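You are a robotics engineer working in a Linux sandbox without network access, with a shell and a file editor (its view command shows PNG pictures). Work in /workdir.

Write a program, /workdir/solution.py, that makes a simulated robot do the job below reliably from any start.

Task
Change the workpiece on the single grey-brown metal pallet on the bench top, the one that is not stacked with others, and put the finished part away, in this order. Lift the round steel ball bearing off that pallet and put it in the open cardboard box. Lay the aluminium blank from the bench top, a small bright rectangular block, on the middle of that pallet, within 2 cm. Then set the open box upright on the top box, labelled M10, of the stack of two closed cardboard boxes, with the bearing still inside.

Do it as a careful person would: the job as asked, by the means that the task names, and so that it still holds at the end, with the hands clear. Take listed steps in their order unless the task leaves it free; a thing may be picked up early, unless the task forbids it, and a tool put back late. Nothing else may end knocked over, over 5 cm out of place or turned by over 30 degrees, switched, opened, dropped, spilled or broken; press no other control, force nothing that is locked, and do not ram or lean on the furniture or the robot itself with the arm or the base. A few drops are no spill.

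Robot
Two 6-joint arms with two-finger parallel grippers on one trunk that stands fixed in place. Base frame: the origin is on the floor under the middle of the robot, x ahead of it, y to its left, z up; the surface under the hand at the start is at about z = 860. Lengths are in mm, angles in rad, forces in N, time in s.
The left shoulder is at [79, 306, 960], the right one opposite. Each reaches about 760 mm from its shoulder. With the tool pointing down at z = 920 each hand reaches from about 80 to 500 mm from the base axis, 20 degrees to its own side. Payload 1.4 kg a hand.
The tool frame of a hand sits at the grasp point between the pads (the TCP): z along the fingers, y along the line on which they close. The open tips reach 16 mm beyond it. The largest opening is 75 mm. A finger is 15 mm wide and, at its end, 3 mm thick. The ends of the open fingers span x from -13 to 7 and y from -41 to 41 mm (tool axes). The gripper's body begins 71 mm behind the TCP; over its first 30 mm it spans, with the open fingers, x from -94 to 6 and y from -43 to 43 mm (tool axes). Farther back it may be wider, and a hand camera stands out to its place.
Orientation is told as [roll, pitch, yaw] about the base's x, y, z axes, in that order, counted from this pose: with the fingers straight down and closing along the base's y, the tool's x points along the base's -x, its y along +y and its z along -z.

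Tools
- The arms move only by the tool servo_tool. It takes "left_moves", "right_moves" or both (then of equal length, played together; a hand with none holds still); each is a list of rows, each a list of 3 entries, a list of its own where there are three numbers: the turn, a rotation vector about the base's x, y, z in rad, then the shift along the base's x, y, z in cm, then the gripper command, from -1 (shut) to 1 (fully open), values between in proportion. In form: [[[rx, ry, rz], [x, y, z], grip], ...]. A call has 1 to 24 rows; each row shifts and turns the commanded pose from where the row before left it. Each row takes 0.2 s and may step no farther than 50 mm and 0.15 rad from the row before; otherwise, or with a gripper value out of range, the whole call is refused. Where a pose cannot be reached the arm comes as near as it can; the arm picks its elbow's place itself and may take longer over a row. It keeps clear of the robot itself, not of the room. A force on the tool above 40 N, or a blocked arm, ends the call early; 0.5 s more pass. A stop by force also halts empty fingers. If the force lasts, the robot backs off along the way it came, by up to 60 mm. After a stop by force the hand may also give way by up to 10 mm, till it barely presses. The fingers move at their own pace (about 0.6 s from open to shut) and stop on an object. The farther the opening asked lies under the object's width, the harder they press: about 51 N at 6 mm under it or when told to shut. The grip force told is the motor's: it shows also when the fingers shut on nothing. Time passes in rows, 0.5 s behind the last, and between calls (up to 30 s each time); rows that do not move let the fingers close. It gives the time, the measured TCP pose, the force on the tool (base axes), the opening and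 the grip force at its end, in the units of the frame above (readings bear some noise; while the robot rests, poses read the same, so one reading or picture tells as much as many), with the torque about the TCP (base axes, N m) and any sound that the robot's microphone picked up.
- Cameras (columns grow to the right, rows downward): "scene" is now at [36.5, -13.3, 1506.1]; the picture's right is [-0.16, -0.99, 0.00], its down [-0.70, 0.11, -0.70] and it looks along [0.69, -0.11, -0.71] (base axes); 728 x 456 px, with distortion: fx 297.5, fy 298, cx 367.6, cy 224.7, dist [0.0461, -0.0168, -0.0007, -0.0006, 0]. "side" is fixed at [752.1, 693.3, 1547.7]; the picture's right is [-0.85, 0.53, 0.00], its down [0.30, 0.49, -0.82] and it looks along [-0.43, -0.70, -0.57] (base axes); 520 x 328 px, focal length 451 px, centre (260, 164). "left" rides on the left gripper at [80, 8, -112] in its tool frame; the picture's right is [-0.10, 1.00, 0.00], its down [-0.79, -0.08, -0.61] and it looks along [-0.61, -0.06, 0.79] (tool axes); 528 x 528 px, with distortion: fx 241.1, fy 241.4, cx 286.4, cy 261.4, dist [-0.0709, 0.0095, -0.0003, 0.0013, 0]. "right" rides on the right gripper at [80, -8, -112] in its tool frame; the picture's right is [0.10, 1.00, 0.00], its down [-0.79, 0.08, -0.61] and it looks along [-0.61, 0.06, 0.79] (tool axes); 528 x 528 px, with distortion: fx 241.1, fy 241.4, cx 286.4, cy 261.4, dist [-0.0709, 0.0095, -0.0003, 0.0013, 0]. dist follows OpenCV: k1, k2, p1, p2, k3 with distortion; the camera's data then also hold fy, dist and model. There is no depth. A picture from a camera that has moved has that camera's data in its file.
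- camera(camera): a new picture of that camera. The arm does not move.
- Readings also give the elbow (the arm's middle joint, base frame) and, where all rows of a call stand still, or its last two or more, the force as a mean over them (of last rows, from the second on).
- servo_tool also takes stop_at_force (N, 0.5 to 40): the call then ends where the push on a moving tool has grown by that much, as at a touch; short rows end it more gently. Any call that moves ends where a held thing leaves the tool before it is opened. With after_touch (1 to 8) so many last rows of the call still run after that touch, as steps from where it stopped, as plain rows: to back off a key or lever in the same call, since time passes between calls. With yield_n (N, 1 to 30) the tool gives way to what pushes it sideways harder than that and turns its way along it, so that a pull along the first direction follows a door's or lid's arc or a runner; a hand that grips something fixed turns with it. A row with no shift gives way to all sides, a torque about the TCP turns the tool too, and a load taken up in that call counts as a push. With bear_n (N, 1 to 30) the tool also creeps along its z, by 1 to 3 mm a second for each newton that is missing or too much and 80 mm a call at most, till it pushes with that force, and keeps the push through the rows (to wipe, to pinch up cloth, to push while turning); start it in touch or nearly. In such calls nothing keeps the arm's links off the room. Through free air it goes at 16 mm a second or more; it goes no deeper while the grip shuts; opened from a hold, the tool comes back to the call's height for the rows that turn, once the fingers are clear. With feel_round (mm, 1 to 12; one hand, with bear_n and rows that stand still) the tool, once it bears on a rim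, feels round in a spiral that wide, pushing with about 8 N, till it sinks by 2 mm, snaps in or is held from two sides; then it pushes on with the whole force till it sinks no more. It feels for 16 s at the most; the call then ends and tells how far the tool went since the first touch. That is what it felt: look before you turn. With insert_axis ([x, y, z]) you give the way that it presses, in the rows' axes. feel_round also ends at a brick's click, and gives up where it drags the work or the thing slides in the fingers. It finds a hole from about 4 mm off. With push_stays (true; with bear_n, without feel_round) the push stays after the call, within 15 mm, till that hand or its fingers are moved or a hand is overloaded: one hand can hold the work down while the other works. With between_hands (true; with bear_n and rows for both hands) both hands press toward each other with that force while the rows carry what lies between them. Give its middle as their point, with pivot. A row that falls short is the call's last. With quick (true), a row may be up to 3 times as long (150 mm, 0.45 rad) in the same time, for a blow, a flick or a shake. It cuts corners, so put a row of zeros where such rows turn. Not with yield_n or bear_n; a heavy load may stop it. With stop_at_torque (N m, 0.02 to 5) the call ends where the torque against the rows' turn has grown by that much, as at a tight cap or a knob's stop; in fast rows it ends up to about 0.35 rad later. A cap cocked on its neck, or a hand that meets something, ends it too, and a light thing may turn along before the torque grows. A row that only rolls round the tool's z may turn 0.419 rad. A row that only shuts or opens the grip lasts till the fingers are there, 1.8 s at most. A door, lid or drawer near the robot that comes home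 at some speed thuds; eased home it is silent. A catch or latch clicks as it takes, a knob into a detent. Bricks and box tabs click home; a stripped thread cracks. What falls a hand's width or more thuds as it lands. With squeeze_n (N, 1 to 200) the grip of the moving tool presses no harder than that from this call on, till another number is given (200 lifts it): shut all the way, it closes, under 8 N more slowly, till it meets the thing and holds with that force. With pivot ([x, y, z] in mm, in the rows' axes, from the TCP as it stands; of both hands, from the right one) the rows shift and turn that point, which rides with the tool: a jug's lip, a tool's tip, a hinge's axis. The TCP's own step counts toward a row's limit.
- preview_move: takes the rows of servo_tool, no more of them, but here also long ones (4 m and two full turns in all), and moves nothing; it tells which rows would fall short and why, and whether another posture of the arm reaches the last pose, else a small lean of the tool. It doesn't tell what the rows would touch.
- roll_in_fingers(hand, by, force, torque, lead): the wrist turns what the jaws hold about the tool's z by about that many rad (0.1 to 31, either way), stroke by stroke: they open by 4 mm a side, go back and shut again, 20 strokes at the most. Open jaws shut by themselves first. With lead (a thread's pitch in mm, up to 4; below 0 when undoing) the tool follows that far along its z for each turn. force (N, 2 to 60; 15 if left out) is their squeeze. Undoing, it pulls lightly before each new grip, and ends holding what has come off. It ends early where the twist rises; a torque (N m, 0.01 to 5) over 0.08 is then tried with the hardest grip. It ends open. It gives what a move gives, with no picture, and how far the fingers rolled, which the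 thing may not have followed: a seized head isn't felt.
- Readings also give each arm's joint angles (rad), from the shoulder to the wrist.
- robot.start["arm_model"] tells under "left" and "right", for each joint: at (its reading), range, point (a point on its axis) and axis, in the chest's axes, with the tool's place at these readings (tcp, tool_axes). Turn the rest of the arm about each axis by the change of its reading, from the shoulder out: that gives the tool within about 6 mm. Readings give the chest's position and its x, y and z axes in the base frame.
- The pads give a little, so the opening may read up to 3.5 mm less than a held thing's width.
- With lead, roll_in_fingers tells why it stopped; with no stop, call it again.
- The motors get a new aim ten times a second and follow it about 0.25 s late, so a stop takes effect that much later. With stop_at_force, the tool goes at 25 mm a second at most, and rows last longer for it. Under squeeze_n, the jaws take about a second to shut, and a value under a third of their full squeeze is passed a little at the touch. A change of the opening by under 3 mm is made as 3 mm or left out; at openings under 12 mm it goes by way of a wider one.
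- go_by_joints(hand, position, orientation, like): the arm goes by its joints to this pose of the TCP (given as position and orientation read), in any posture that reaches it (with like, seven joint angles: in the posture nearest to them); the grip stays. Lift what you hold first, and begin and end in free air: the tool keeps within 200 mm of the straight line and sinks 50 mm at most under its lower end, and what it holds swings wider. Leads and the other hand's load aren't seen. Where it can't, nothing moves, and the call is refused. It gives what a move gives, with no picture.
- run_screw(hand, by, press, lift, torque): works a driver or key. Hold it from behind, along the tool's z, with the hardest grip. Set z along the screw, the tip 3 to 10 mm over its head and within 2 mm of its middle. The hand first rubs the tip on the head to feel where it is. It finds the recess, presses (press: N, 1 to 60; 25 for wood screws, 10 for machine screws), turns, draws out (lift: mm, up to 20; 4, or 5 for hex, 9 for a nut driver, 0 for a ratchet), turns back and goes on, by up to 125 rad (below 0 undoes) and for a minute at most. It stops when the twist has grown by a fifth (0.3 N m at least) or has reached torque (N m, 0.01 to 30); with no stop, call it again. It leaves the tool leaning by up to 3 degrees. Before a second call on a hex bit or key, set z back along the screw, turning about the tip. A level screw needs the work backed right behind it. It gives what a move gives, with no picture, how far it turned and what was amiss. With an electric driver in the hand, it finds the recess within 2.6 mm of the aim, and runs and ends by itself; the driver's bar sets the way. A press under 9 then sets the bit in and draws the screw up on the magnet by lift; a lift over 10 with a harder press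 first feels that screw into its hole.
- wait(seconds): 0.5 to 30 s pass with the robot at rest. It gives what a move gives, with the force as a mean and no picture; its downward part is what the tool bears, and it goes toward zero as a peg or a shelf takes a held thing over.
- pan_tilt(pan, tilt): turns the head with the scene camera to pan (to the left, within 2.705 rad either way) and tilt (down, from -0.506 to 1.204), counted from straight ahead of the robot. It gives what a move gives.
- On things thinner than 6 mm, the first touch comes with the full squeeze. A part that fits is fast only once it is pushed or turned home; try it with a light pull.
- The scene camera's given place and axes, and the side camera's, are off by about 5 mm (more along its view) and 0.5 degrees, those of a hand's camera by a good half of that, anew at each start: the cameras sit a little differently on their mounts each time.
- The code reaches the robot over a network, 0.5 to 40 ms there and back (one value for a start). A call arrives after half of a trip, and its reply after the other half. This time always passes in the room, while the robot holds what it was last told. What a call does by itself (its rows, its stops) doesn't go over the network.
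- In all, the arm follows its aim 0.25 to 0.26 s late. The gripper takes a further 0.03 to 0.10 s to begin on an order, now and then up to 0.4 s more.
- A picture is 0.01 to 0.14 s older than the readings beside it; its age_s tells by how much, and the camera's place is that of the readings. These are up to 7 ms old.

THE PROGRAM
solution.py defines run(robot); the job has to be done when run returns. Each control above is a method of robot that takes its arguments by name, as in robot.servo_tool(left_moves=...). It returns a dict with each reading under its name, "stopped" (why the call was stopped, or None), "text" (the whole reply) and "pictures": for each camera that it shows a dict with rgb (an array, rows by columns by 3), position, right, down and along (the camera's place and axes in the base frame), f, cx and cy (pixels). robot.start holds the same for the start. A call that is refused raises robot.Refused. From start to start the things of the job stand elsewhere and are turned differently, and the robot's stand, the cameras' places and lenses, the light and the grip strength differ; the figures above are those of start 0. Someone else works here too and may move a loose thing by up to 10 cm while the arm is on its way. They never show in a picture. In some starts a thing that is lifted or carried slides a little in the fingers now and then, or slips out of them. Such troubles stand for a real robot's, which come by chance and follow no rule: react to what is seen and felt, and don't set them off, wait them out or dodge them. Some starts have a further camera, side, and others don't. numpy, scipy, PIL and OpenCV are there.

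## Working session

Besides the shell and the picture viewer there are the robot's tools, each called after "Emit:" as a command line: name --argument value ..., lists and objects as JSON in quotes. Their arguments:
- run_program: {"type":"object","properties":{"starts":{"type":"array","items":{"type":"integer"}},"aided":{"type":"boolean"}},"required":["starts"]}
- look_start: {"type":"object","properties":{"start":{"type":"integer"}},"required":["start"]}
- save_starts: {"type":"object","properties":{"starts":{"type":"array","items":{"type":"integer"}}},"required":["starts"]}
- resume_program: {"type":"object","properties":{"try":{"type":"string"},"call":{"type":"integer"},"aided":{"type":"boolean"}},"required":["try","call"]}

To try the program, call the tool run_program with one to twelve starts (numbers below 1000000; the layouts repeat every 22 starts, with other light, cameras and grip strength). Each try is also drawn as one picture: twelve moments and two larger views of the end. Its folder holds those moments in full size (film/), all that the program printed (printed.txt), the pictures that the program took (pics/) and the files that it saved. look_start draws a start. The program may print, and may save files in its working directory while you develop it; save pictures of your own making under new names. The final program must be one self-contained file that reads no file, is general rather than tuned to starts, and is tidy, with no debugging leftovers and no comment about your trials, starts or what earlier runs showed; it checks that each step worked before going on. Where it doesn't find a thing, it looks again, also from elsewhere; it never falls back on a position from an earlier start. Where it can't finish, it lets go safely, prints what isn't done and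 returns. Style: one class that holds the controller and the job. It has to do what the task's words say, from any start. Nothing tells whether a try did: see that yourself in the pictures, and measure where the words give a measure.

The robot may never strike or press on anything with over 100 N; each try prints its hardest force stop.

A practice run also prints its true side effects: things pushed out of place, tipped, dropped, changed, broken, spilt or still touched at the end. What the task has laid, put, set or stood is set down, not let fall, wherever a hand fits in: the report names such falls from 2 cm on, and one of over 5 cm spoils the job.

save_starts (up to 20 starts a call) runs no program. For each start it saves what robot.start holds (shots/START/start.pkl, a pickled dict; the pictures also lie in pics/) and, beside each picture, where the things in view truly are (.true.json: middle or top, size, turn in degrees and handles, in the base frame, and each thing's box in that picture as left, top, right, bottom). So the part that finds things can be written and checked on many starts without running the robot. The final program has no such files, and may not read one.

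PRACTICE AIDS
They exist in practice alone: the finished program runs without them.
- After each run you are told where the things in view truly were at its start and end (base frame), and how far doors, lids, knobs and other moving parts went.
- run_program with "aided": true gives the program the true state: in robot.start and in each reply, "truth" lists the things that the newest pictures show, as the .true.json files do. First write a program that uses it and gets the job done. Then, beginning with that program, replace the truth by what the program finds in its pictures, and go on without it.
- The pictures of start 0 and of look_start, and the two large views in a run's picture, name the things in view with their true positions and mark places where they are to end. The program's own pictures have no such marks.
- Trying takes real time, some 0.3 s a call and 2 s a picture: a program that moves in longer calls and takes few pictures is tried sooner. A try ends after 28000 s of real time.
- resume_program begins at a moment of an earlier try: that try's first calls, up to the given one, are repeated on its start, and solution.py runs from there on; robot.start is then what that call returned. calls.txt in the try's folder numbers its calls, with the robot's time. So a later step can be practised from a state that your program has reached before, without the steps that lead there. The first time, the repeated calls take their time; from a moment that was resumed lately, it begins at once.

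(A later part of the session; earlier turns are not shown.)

Emit:
run_program --starts '[4011,4012,4013,4014,4015,4016,4017,4018,4019,4020,4021]' --aided false

```text
start 4011: the program ran to its end; ended at 346 s after 229 calls; force stops 0; side effects: none; picture: runs/034_start4011/film.png
truly, at the start (base frame, mm): ball bearing middle [520.0, -220.0, 899.0], turned 0.0 degrees; packing box middle [576.0, -6.0, 900.0], turned -176.0 degrees; aluminium blank middle [394.0, -58.0, 870.0], turned 19.0 degrees; pallet middle [511.0, -220.0, 876.0], turned 0.0 degrees; stud box middle [530.0, 320.0, 965.0], turned 0.0 degrees; stud box middle [530.0, 320.0, 895.0], turned 90.0 degrees; dowel pin middle [670.0, -300.0, 895.0], turned 0.0 degrees; dowel block middle [670.0, -300.0, 875.0], turned -90.0 degrees; dowel pin middle [670.0, -255.0, 895.0], turned 0.0 degrees; right bench drawer middle [533.0, -553.0, 711.0], slid to 0.0 (shut 0.0, open 380.0); left bench drawer middle [533.0, 553.0, 711.0], slid to 0.0 (shut 0.0, open 380.0); dowel pin middle [700.0, -200.0, 887.0], turned 0.0 degrees; middle bench drawer middle [533.0, 0.0, 711.0], slid to 0.0 (shut 0.0, open 380.0); job card middle [690.0, -530.0, 860.0], turned -90.0 degrees
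truly, at the end (base frame, mm): ball bearing middle [528.0, 322.0, 1011.0], turned 86.0 degrees; packing box middle [530.0, 320.0, 1040.0], turned 180.0 degrees; aluminium blank middle [518.0, -221.0, 902.0], turned -81.0 degrees; pallet middle [511.0, -220.0, 876.0], turned 0.0 degrees; stud box middle [530.0, 320.0, 965.0], turned 0.0 degrees; stud box middle [530.0, 320.0, 895.0], turned 90.0 degrees
truly, parts that move: right bench drawer slides from 0 (shut) to 380 (open) mm: 0 at the start, 0 to 0 on the way, 0 at the end; left bench drawer slides from 0 (shut) to 380 (open) mm: 0 at the start, 0 to 0 on the way, 0 at the end; middle bench drawer slides from 0 (shut) to 380 (open) mm: 0 at the start, 0 to 0 on the way, 0 at the end; heater switch turns from 0 (shut) to 90 (open) degrees: 0 at the start, 0 to 0 on the way, 0 at the end; gauge lifting handle slides from 0 (shut) to 42 (open) mm: -0 at the start, -0 to -0 on the way, -0 at the end
Setback: the right hand was stopped: stopped in row 7 (right hand): the held thing left the tool; the commanded pose is now the measured one
Setback: the right hand was stopped: stopped in row 8 (right hand): the held thing left the tool; the commanded pose is now the measured one
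The job is done.

start 4012: the program ran to its end; ended at 359 s after 209 calls; force stops 0; side effects: none; picture: runs/034_start4012/film.png
truly, at the start (base frame, mm): ball bearing middle [520.0, -220.0, 899.0], turned 0.0 degrees; packing box middle [614.0, 98.0, 900.0], turned -166.0 degrees; aluminium blank middle [417.0, -12.0, 870.0], turned 122.0 degrees; pallet middle [511.0, -220.0, 876.0], turned 0.0 degrees; stud box middle [530.0, 320.0, 965.0], turned 0.0 degrees; stud box middle [530.0, 320.0, 895.0], turned 90.0 degrees; dowel pin middle [670.0, -300.0, 895.0], turned 0.0 degrees; dowel block middle [670.0, -300.0, 875.0], turned -90.0 degrees; dowel pin middle [670.0, -255.0, 895.0], turned 0.0 degrees; left bench drawer middle [533.0, 553.0, 711.0], slid to 0.0 (shut 0.0, open 380.0); right bench drawer middle [533.0, -553.0, 711.0], slid to 0.0 (shut 0.0, open 380.0); dowel pin middle [700.0, -200.0, 887.0], turned 0.0 degrees; middle bench drawer middle [533.0, 0.0, 711.0], slid to 0.0 (shut 0.0, open 380.0); job card middle [690.0, -530.0, 860.0], turned -90.0 degrees
truly, at the end (base frame, mm): ball bearing middle [540.0, 323.0, 1011.0], turned 68.0 degrees; packing box middle [536.0, 324.0, 1040.0], turned -180.0 degrees; aluminium blank middle [516.0, -220.0, 902.0], turned -171.0 degrees; pallet middle [511.0, -220.0, 876.0], turned 0.0 degrees; stud box middle [530.0, 320.0, 965.0], turned 0.0 degrees; stud box middle [530.0, 320.0, 895.0], turned 90.0 degrees
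truly, parts that move: left bench drawer slides from 0 (shut) to 380 (open) mm: 0 at the start, 0 to 0 on the way, 0 at the end; right bench drawer slides from 0 (shut) to 380 (open) mm: 0 at the start, 0 to 0 on the way, 0 at the end; middle bench drawer slides from 0 (shut) to 380 (open) mm: 0 at the start, 0 to 0 on the way, 0 at the end; heater switch turns from 0 (shut) to 90 (open) degrees: 0 at the start, 0 to 0 on the way, 0 at the end; gauge lifting handle slides from 0 (shut) to 42 (open) mm: -0 at the start, -0 to -0 on the way, -0 at the end
Setback: the right hand doesn't see the box where it was
The job is done.

start 4013: the program ran to its end; ended at 277 s after 177 calls; force stops 0; side effects: none; picture: runs/034_start4013/film.png
truly, at the start (base frame, mm): ball bearing middle [470.0, -270.0, 899.0], turned 0.0 degrees; packing box middle [617.0, -11.0, 900.0], turned 15.0 degrees; aluminium blank middle [357.0, -110.0, 870.0], turned -73.0 degrees; pallet middle [461.0, -270.0, 876.0], turned 0.0 degrees; stud box middle [480.0, 270.0, 965.0], turned 0.0 degrees; dowel pin middle [620.0, -305.0, 895.0], turned 0.0 degrees; dowel pin middle [620.0, -350.0, 895.0], turned 0.0 degrees; dowel block middle [620.0, -350.0, 875.0], turned -90.0 degrees; stud box middle [480.0, 270.0, 895.0], turned 90.0 degrees; dowel pin middle [650.0, -250.0, 887.0], turned 0.0 degrees; middle bench drawer middle [483.0, -50.0, 711.0], slid to 0.0 (shut 0.0, open 380.0); right bench drawer middle [483.0, -603.0, 711.0], slid to 0.0 (shut 0.0, open 380.0); left bench drawer middle [483.0, 503.0, 711.0], slid to 0.0 (shut 0.0, open 380.0); job card middle [640.0, -580.0, 860.0], turned -90.0 degrees; oil pad tin middle [750.0, -340.0, 869.0], turned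 -90.0 degrees
truly, at the end (base frame, mm): ball bearing middle [482.0, 271.0, 1011.0], turned 63.0 degrees; packing box middle [480.0, 273.0, 1040.0], turned 0.0 degrees; aluminium blank middle [470.0, -270.0, 902.0], turned -175.0 degrees; pallet middle [461.0, -270.0, 876.0], turned 0.0 degrees; stud box middle [480.0, 270.0, 965.0], turned 0.0 degrees; stud box middle [480.0, 270.0, 895.0], turned 90.0 degrees
truly, parts that move: middle bench drawer slides from 0 (shut) to 380 (open) mm: 0 at the start, 0 to 0 on the way, 0 at the end; right bench drawer slides from 0 (shut) to 380 (open) mm: 0 at the start, 0 to 0 on the way, 0 at the end; left bench drawer slides from 0 (shut) to 380 (open) mm: 0 at the start, 0 to 0 on the way, 0 at the end; heater switch turns from 0 (shut) to 90 (open) degrees: 0 at the start, 0 to 0 on the way, 0 at the end; cell stop button slides from 0 (shut) to 6 (open) mm: 0 at the start, 0 to 0 on the way, 0 at the end; gauge lifting handle slides from 0 (shut) to 42 (open) mm: -0 at the start, -0 to -0 on the way, -0 at the end; reset button slides from 0 (shut) to 4 (open) mm: -0 at the start, -0 to -0 on the way, -0 at the end; marker start button slides from 0 (shut) to 4 (open) mm: -0 at the start, -0 to -0 on the way, -0 at the end
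Setback: the bearing isn't where it was
The job is done.

start 4014: the program ran to its end; ended at 249 s after 160 calls; force stops 0; side effects: none; picture: runs/034_start4014/film.png
truly, at the start (base frame, mm): ball bearing middle [520.0, -220.0, 899.0], turned 0.0 degrees; packing box middle [557.0, 81.0, 900.0], turned 91.0 degrees; aluminium blank middle [386.0, -66.0, 870.0], turned -7.0 degrees; pallet middle [511.0, -220.0, 876.0], turned 0.0 degrees; stud box middle [530.0, 320.0, 965.0], turned 0.0 degrees; stud box middle [530.0, 320.0, 895.0], turned 90.0 degrees; dowel pin middle [670.0, -300.0, 895.0], turned 0.0 degrees; dowel block middle [670.0, -300.0, 875.0], turned -90.0 degrees; dowel pin middle [670.0, -255.0, 895.0], turned 0.0 degrees; right bench drawer middle [533.0, -553.0, 711.0], slid to 0.0 (shut 0.0, open 380.0); left bench drawer middle [533.0, 553.0, 711.0], slid to 0.0 (shut 0.0, open 380.0); dowel pin middle [700.0, -200.0, 887.0], turned 0.0 degrees; middle bench drawer middle [533.0, 0.0, 711.0], slid to 0.0 (shut 0.0, open 380.0); job card middle [690.0, -530.0, 860.0], turned -90.0 degrees
truly, at the end (base frame, mm): ball bearing middle [532.0, 322.0, 1011.0], turned 66.0 degrees; packing box middle [531.0, 323.0, 1040.0], turned -180.0 degrees; aluminium blank middle [520.0, -220.0, 902.0], turned 10.0 degrees; pallet middle [511.0, -220.0, 876.0], turned 0.0 degrees; stud box middle [530.0, 320.0, 965.0], turned 0.0 degrees; stud box middle [530.0, 320.0, 895.0], turned 90.0 degrees
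truly, parts that move: right bench drawer slides from 0 (shut) to 380 (open) mm: 0 at the start, 0 to 0 on the way, 0 at the end; left bench drawer slides from 0 (shut) to 380 (open) mm: 0 at the start, 0 to 0 on the way, 0 at the end; middle bench drawer slides from 0 (shut) to 380 (open) mm: 0 at the start, 0 to 0 on the way, 0 at the end; heater switch turns from 0 (shut) to 90 (open) degrees: 0 at the start, 0 to 0 on the way, 0 at the end; gauge lifting handle slides from 0 (shut) to 42 (open) mm: -0 at the start, -0 to -0 on the way, -0 at the end
Setback: the bearing isn't where it was
The job is done.

start 4015: the program ran to its end; ended at 311 s after 208 calls; force stops 0; side effects: none; picture: runs/034_start4015/film.png
truly, at the start (base frame, mm): ball bearing middle [520.0, -220.0, 899.0], turned 0.0 degrees; packing box middle [620.0, 47.0, 900.0], turned 13.0 degrees; aluminium blank middle [437.0, -11.0, 870.0], turned 155.0 degrees; pallet middle [511.0, -220.0, 876.0], turned 0.0 degrees; stud box middle [530.0, 320.0, 965.0], turned 0.0 degrees; stud box middle [530.0, 320.0, 895.0], turned 90.0 degrees; dowel pin middle [670.0, -300.0, 895.0], turned 0.0 degrees; dowel block middle [670.0, -300.0, 875.0], turned -90.0 degrees; dowel pin middle [670.0, -255.0, 895.0], turned 0.0 degrees; right bench drawer middle [533.0, -553.0, 711.0], slid to 0.0 (shut 0.0, open 380.0); left bench drawer middle [533.0, 553.0, 711.0], slid to 0.0 (shut 0.0, open 380.0); dowel pin middle [700.0, -200.0, 887.0], turned 0.0 degrees; middle bench drawer middle [533.0, 0.0, 711.0], slid to 0.0 (shut 0.0, open 380.0); job card middle [690.0, -530.0, 860.0], turned -90.0 degrees
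truly, at the end (base frame, mm): ball bearing middle [531.0, 320.0, 1011.0], turned 99.0 degrees; packing box middle [535.0, 322.0, 1040.0], turned 180.0 degrees; aluminium blank middle [516.0, -219.0, 902.0], turned -170.0 degrees; pallet middle [511.0, -220.0, 876.0], turned 0.0 degrees; stud box middle [530.0, 320.0, 965.0], turned 0.0 degrees; stud box middle [530.0, 320.0, 895.0], turned 90.0 degrees
truly, parts that move: right bench drawer slides from 0 (shut) to 380 (open) mm: 0 at the start, 0 to 0 on the way, 0 at the end; left bench drawer slides from 0 (shut) to 380 (open) mm: 0 at the start, 0 to 0 on the way, 0 at the end; middle bench drawer slides from 0 (shut) to 380 (open) mm: 0 at the start, 0 to 0 on the way, 0 at the end; heater switch turns from 0 (shut) to 90 (open) degrees: 0 at the start, 0 to 0 on the way, 0 at the end; gauge lifting handle slides from 0 (shut) to 42 (open) mm: -0 at the start, -0 to -0 on the way, -0 at the end
The job is done.

start 4016: the program ran to its end; ended at 249 s after 152 calls; force stops 0; side effects: none; picture: runs/034_start4016/film.png
truly, at the start (base frame, mm): ball bearing middle [470.0, -220.0, 899.0], turned 0.0 degrees; packing box middle [538.0, 18.0, 900.0], turned -23.0 degrees; aluminium blank middle [341.0, -55.0, 870.0], turned -84.0 degrees; pallet middle [461.0, -220.0, 876.0], turned 0.0 degrees; stud box middle [480.0, 320.0, 965.0], turned 0.0 degrees; stud box middle [480.0, 320.0, 895.0], turned 90.0 degrees; dowel pin middle [620.0, -300.0, 895.0], turned 0.0 degrees; dowel block middle [620.0, -300.0, 875.0], turned -90.0 degrees; dowel pin middle [620.0, -255.0, 895.0], turned 0.0 degrees; right bench drawer middle [483.0, -553.0, 711.0], slid to 0.0 (shut 0.0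, open 380.0); dowel pin middle [650.0, -200.0, 887.0], turned 0.0 degrees; middle bench drawer middle [483.0, 0.0, 711.0], slid to 0.0 (shut 0.0, open 380.0); job card middle [640.0, -530.0, 860.0], turned -90.0 degrees; left bench drawer middle [483.0, 553.0, 711.0], slid to 0.0 (shut 0.0, open 380.0); oil pad tin middle [750.0, -290.0, 869.0], turned -90.0 degrees
truly, at the end (base frame, mm): ball bearing middle [485.0, 334.0, 1011.0], turned 61.0 degrees; packing box middle [484.0, 323.0, 1040.0], turned 0.0 degrees; aluminium blank middle [469.0, -222.0, 902.0], turned -171.0 degrees; pallet middle [461.0, -220.0, 876.0], turned 0.0 degrees; stud box middle [480.0, 320.0, 965.0], turned 0.0 degrees; stud box middle [480.0, 320.0, 895.0], turned 90.0 degrees
truly, parts that move: right bench drawer slides from 0 (shut) to 380 (open) mm: 0 at the start, 0 to 0 on the way, 0 at the end; middle bench drawer slides from 0 (shut) to 380 (open) mm: 0 at the start, 0 to 0 on the way, 0 at the end; left bench drawer slides from 0 (shut) to 380 (open) mm: 0 at the start, 0 to 0 on the way, 0 at the end; heater switch turns from 0 (shut) to 90 (open) degrees: 0 at the start, 0 to 0 on the way, 0 at the end; cell stop button slides from 0 (shut) to 6 (open) mm: 0 at the start, 0 to 0 on the way, 0 at the end; reset button slides from 0 (shut) to 4 (open) mm: -0 at the start, -0 to -0 on the way, -0 at the end; gauge lifting handle slides from 0 (shut) to 42 (open) mm: -0 at the start, -0 to -0 on the way, -0 at the end; marker start button slides from 0 (shut) to 4 (open) mm: -0 at the start, -0 to -0 on the way, -0 at the end
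Setback: the right hand was stopped: stopped in row 2 (right hand): the held thing left the tool; the commanded pose is now the measured one
Setback: the bearing isn't where it was
The job is done.

start 4017: the program ran to its end; ended at 245 s after 165 calls; force stops 0; side effects: none; picture: runs/034_start4017/film.png
truly, at the start (base frame, mm): ball bearing middle [570.0, -270.0, 899.0], turned 0.0 degrees; packing box middle [713.0, 18.0, 900.0], turned 91.0 degrees; aluminium blank middle [432.0, -89.0, 870.0], turned 106.0 degrees; pallet middle [561.0, -270.0, 876.0], turned 0.0 degrees; stud box middle [580.0, 270.0, 965.0], turned 0.0 degrees; stud box middle [580.0, 270.0, 895.0], turned 90.0 degrees; dowel pin middle [720.0, -305.0, 895.0], turned 0.0 degrees; dowel pin middle [720.0, -350.0, 895.0], turned 0.0 degrees; dowel block middle [720.0, -350.0, 875.0], turned -90.0 degrees; middle bench drawer middle [583.0, -50.0, 711.0], slid to 0.0 (shut 0.0, open 380.0); dowel pin middle [750.0, -250.0, 887.0], turned 0.0 degrees; left bench drawer middle [583.0, 503.0, 711.0], slid to 0.0 (shut 0.0, open 380.0); right bench drawer middle [583.0, -603.0, 711.0], slid to 0.0 (shut 0.0, open 380.0); job card middle [740.0, -580.0, 860.0], turned -90.0 degrees
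truly, at the end (base frame, mm): ball bearing middle [578.0, 269.0, 1011.0], turned 94.0 degrees; packing box middle [579.0, 270.0, 1040.0], turned 180.0 degrees; aluminium blank middle [568.0, -270.0, 902.0], turned 93.0 degrees; pallet middle [561.0, -270.0, 876.0], turned 0.0 degrees; stud box middle [580.0, 270.0, 965.0], turned 0.0 degrees
truly, parts that move: middle bench drawer slides from 0 (shut) to 380 (open) mm: 0 at the start, 0 to 0 on the way, 0 at the end; left bench drawer slides from 0 (shut) to 380 (open) mm: 0 at the start, 0 to 0 on the way, 0 at the end; right bench drawer slides from 0 (shut) to 380 (open) mm: 0 at the start, 0 to 0 on the way, 0 at the end; heater switch turns from 0 (shut) to 90 (open) degrees: 0 at the start, 0 to 0 on the way, 0 at the end; gauge lifting handle slides from 0 (shut) to 42 (open) mm: -0 at the start, -0 to -0 on the way, -0 at the end; cell stop button slides from 0 (shut) to 6 (open) mm: 0 at the start, 0 to 0 on the way, 0 at the end; reset button slides from 0 (shut) to 4 (open) mm: -0 at the start, -0 to -0 on the way, -0 at the end
The job is done.

start 4018: the program ran to its end; ended at 343 s after 203 calls; force stops 0; side effects: none; picture: runs/034_start4018/film.png
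truly, at the start (base frame, mm): ball bearing middle [570.0, -270.0, 899.0], turned 0.0 degrees; packing box middle [677.0, -8.0, 900.0], turned -158.0 degrees; aluminium blank middle [494.0, -93.0, 870.0], turned 18.0 degrees; pallet middle [561.0, -270.0, 876.0], turned 0.0 degrees; stud box middle [580.0, 270.0, 965.0], turned 0.0 degrees; stud box middle [580.0, 270.0, 895.0], turned 90.0 degrees; dowel pin middle [720.0, -305.0, 895.0], turned 0.0 degrees; dowel pin middle [720.0, -350.0, 895.0], turned 0.0 degrees; dowel block middle [720.0, -350.0, 875.0], turned -90.0 degrees; dowel pin middle [750.0, -250.0, 887.0], turned 0.0 degrees; middle bench drawer middle [583.0, -50.0, 711.0], slid to 0.0 (shut 0.0, open 380.0); left bench drawer middle [583.0, 503.0, 711.0], slid to 0.0 (shut 0.0, open 380.0); right bench drawer middle [583.0, -603.0, 711.0], slid to 0.0 (shut 0.0, open 380.0); job card middle [740.0, -580.0, 860.0], turned -90.0 degrees
truly, at the end (base frame, mm): ball bearing middle [581.0, 268.0, 1011.0], turned 95.0 degrees; packing box middle [583.0, 271.0, 1040.0], turned 0.0 degrees; aluminium blank middle [568.0, -268.0, 902.0], turned 3.0 degrees; pallet middle [561.0, -270.0, 876.0], turned 0.0 degrees; stud box middle [580.0, 270.0, 965.0], turned 0.0 degrees
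truly, parts that move: middle bench drawer slides from 0 (shut) to 380 (open) mm: 0 at the start, 0 to 0 on the way, 0 at the end; left bench drawer slides from 0 (shut) to 380 (open) mm: 0 at the start, 0 to 0 on the way, 0 at the end; right bench drawer slides from 0 (shut) to 380 (open) mm: 0 at the start, 0 to 0 on the way, 0 at the end; heater switch turns from 0 (shut) to 90 (open) degrees: 0 at the start, 0 to 0 on the way, 0 at the end; bench scale tare button slides from 0 (shut) to 2 (open) mm: -0 at the start, -0 to -0 on the way, -0 at the end; gauge lifting handle slides from 0 (shut) to 42 (open) mm: -0 at the start, -0 to -0 on the way, -0 at the end
Setback: the blank isn't where it was
The job is done.

start 4019: the program ran to its end; ended at 269 s after 169 calls; force stops 0; side effects: none; picture: runs/034_start4019/film.png
truly, at the start (base frame, mm): ball bearing middle [570.0, -270.0, 899.0], turned 0.0 degrees; packing box middle [701.0, -7.0, 900.0], turned -68.0 degrees; aluminium blank middle [520.0, -122.0, 870.0], turned -92.0 degrees; pallet middle [561.0, -270.0, 876.0], turned 0.0 degrees; stud box middle [580.0, 270.0, 965.0], turned 0.0 degrees; stud box middle [580.0, 270.0, 895.0], turned 90.0 degrees; dowel pin middle [720.0, -305.0, 895.0], turned 0.0 degrees; dowel pin middle [720.0, -350.0, 895.0], turned 0.0 degrees; dowel block middle [720.0, -350.0, 875.0], turned -90.0 degrees; middle bench drawer middle [583.0, -50.0, 711.0], slid to 0.0 (shut 0.0, open 380.0); dowel pin middle [750.0, -250.0, 887.0], turned 0.0 degrees; left bench drawer middle [583.0, 503.0, 711.0], slid to 0.0 (shut 0.0, open 380.0); right bench drawer middle [583.0, -603.0, 711.0], slid to 0.0 (shut 0.0, open 380.0); job card middle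 [740.0, -580.0, 860.0], turned -90.0 degrees
truly, at the end (base frame, mm): ball bearing middle [586.0, 274.0, 1011.0], turned 105.0 degrees; packing box middle [586.0, 274.0, 1040.0], turned 1.0 degrees; aluminium blank middle [570.0, -270.0, 902.0], turned -176.0 degrees; pallet middle [561.0, -270.0, 876.0], turned 0.0 degrees; stud box middle [580.0, 270.0, 965.0], turned 0.0 degrees
truly, parts that move: middle bench drawer slides from 0 (shut) to 380 (open) mm: 0 at the start, 0 to 0 on the way, 0 at the end; left bench drawer slides from 0 (shut) to 380 (open) mm: 0 at the start, 0 to 0 on the way, 0 at the end; right bench drawer slides from 0 (shut) to 380 (open) mm: 0 at the start, 0 to 0 on the way, 0 at the end; heater switch turns from 0 (shut) to 90 (open) degrees: 0 at the start, 0 to 0 on the way, 0 at the end; cell stop button slides from 0 (shut) to 6 (open) mm: 0 at the start, 0 to 0 on the way, 0 at the end; gauge lifting handle slides from 0 (shut) to 42 (open) mm: -0 at the start, -0 to -0 on the way, -0 at the end
The job is done.

start 4020: the program ran to its end; ended at 541 s after 272 calls; force stops 0; side effects: none; picture: runs/034_start4020/film.png
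truly, at the start (base frame, mm): ball bearing middle [570.0, -270.0, 899.0], turned 0.0 degrees; packing box middle [647.0, 11.0, 900.0], turned 16.0 degrees; aluminium blank middle [441.0, -50.0, 870.0], turned 68.0 degrees; pallet middle [561.0, -270.0, 876.0], turned 0.0 degrees; stud box middle [580.0, 270.0, 965.0], turned 0.0 degrees; stud box middle [580.0, 270.0, 895.0], turned 90.0 degrees; dowel pin middle [720.0, -305.0, 895.0], turned 0.0 degrees; dowel pin middle [720.0, -350.0, 895.0], turned 0.0 degrees; dowel block middle [720.0, -350.0, 875.0], turned -90.0 degrees; dowel pin middle [750.0, -250.0, 887.0], turned 0.0 degrees; middle bench drawer middle [583.0, -50.0, 711.0], slid to 0.0 (shut 0.0, open 380.0); left bench drawer middle [583.0, 503.0, 711.0], slid to 0.0 (shut 0.0, open 380.0); right bench drawer middle [583.0, -603.0, 711.0], slid to 0.0 (shut 0.0, open 380.0); job card middle [740.0, -580.0, 860.0], turned -90.0 degrees
truly, at the end (base frame, mm): ball bearing middle [581.0, 267.0, 1011.0], turned 74.0 degrees; packing box middle [582.0, 270.0, 1040.0], turned 8.0 degrees; aluminium blank middle [567.0, -269.0, 902.0], turned 3.0 degrees; pallet middle [561.0, -270.0, 876.0], turned 0.0 degrees; stud box middle [580.0, 270.0, 965.0], turned 0.0 degrees
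truly, parts that move: middle bench drawer slides from 0 (shut) to 380 (open) mm: 0 at the start, 0 to 0 on the way, 0 at the end; left bench drawer slides from 0 (shut) to 380 (open) mm: 0 at the start, 0 to 0 on the way, 0 at the end; right bench drawer slides from 0 (shut) to 380 (open) mm: 0 at the start, 0 to 0 on the way, 0 at the end; heater switch turns from 0 (shut) to 90 (open) degrees: 0 at the start, 0 to 0 on the way, 0 at the end; gauge lifting handle slides from 0 (shut) to 42 (open) mm: -0 at the start, -0 to -0 on the way, -0 at the end; cell stop button slides from 0 (shut) to 6 (open) mm: 0 at the start, 0 to 0 on the way, 0 at the end; marker start button slides from 0 (shut) to 4 (open) mm: -0 at the start, -0 to -0 on the way, -0 at the end; marker guard door turns from 0 (shut) to 110 (open) degrees: 0 at the start, 0 to 0 on the way, 0 at the end
Setback: the right hand was stopped: stopped in row 10 (right hand): the held thing left the tool; the commanded pose is now the measured one
Setback: the right hand doesn't see the box where it was
Setback: the right hand was stopped: stopped in row 2 (right hand): the held thing left the tool; the commanded pose is now the measured one
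Setback: the right hand was stopped: stopped in row 6 (right hand): the held thing left the tool; the commanded pose is now the measured one
The job is done.

start 4021: the program ran to its end; ended at 243 s after 171 calls; force stops 0; side effects: none; picture: runs/034_start4021/film.png
truly, at the start (base frame, mm): ball bearing middle [520.0, -220.0, 899.0], turned 0.0 degrees; packing box middle [658.0, 33.0, 900.0], turned 103.0 degrees; aluminium blank middle [379.0, 21.0, 870.0], turned -90.0 degrees; pallet middle [511.0, -220.0, 876.0], turned 0.0 degrees; stud box middle [530.0, 320.0, 965.0], turned 0.0 degrees; stud box middle [530.0, 320.0, 895.0], turned 90.0 degrees; dowel pin middle [670.0, -300.0, 895.0], turned 0.0 degrees; dowel block middle [670.0, -300.0, 875.0], turned -90.0 degrees; dowel pin middle [670.0, -255.0, 895.0], turned 0.0 degrees; left bench drawer middle [533.0, 553.0, 711.0], slid to 0.0 (shut 0.0, open 380.0); right bench drawer middle [533.0, -553.0, 711.0], slid to 0.0 (shut 0.0, open 380.0); dowel pin middle [700.0, -200.0, 887.0], turned 0.0 degrees; middle bench drawer middle [533.0, 0.0, 711.0], slid to 0.0 (shut 0.0, open 380.0); job card middle [690.0, -530.0, 860.0], turned -90.0 degrees
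truly, at the end (base frame, mm): ball bearing middle [533.0, 325.0, 1011.0], turned 96.0 degrees; packing box middle [533.0, 323.0, 1040.0], turned -179.0 degrees; aluminium blank middle [519.0, -221.0, 902.0], turned -80.0 degrees; pallet middle [511.0, -220.0, 876.0], turned 0.0 degrees; stud box middle [530.0, 320.0, 965.0], turned 0.0 degrees; stud box middle [530.0, 320.0, 895.0], turned 90.0 degrees
truly, parts that move: left bench drawer slides from 0 (shut) to 380 (open) mm: 0 at the start, 0 to 0 on the way, 0 at the end; right bench drawer slides from 0 (shut) to 380 (open) mm: 0 at the start, 0 to 0 on the way, 0 at the end; middle bench drawer slides from 0 (shut) to 380 (open) mm: 0 at the start, 0 to 0 on the way, 0 at the end; heater switch turns from 0 (shut) to 90 (open) degrees: 0 at the start, 0 to 0 on the way, 0 at the end; cell stop button slides from 0 (shut) to 6 (open) mm: 0 at the start, 0 to 0 on the way, 0 at the end; gauge lifting handle slides from 0 (shut) to 42 (open) mm: -0 at the start, -0 to -0 on the way, -0 at the end; reset button slides from 0 (shut) to 4 (open) mm: -0 at the start, -0 to -0 on the way, -0 at the end
The job is done.
```

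View /workdir/runs/034_start4020/film.png

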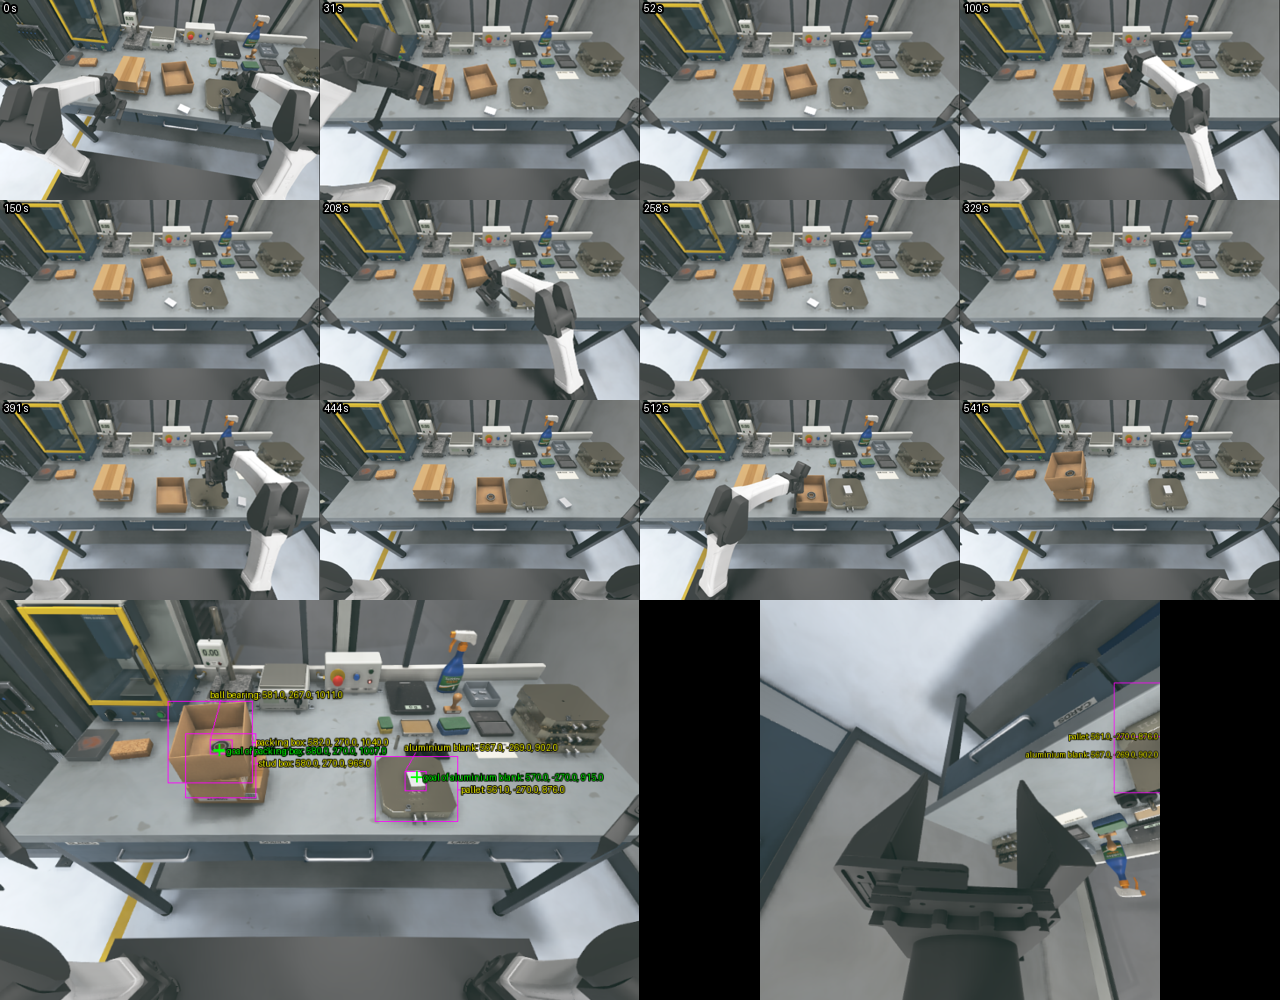

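```bash
cd /workdir && md5sum solution.py && for d in runs/033_* runs/034_*; do echo "$d slips=$(grep -c -E 'left the tool|fingers are empty' $d/printed.txt) moved=$(grep -c 'where it was' $d/printed.txt) $(tail -1 $d/printed.txt)"; done; echo; cat runs/033_*/printed.txt runs/034_*/printed.txt | grep -c -E 'left the tool|fingers are empty'; grep -l -E 'left the tool|fingers are empty' runs/03[34]_*/printed.txt | wc -l; grep -l 'where it was' runs/03[34]_*/printed.txt | wc -l; grep -c "^class " solution.py; tail -4 solution.py
```

```text
d945540a48dbc5ad4f8c071e029f8302  solution.py
runs/033_start4000 slips=0 moved=0 The job is done.
runs/033_start4001 slips=0 moved=0 The job is done.
runs/033_start4002 slips=2 moved=0 The job is done.
runs/033_start4003 slips=1 moved=0 The job is done.
runs/033_start4004 slips=0 moved=1 The job is done.
runs/033_start4005 slips=0 moved=0 The job is done.
runs/033_start4006 slips=2 moved=0 The job is done.
runs/033_start4007 slips=1 moved=0 The job is done.
runs/033_start4008 slips=0 moved=0 The job is done.
runs/033_start4009 slips=0 moved=0 The job is done.
runs/033_start4010 slips=1 moved=1 The job is done.
runs/034_start4011 slips=2 moved=0 The job is done.
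runs/034_start4012 slips=0 moved=1 The job is done.
runs/034_start4013 slips=0 moved=1 The job is done.
runs/034_start4014 slips=0 moved=1 The job is done.
runs/034_start4015 slips=0 moved=0 The job is done.
runs/034_start4016 slips=1 moved=1 The job is done.
runs/034_start4017 slips=0 moved=0 The job is done.
runs/034_start4018 slips=0 moved=1 The job is done.
runs/034_start4019 slips=0 moved=0 The job is done.
runs/034_start4020 slips=3 moved=1 The job is done.
runs/034_start4021 slips=0 moved=0 The job is done.

13
8
8
1


def run(robot):
    PalletChange(robot).run()
```

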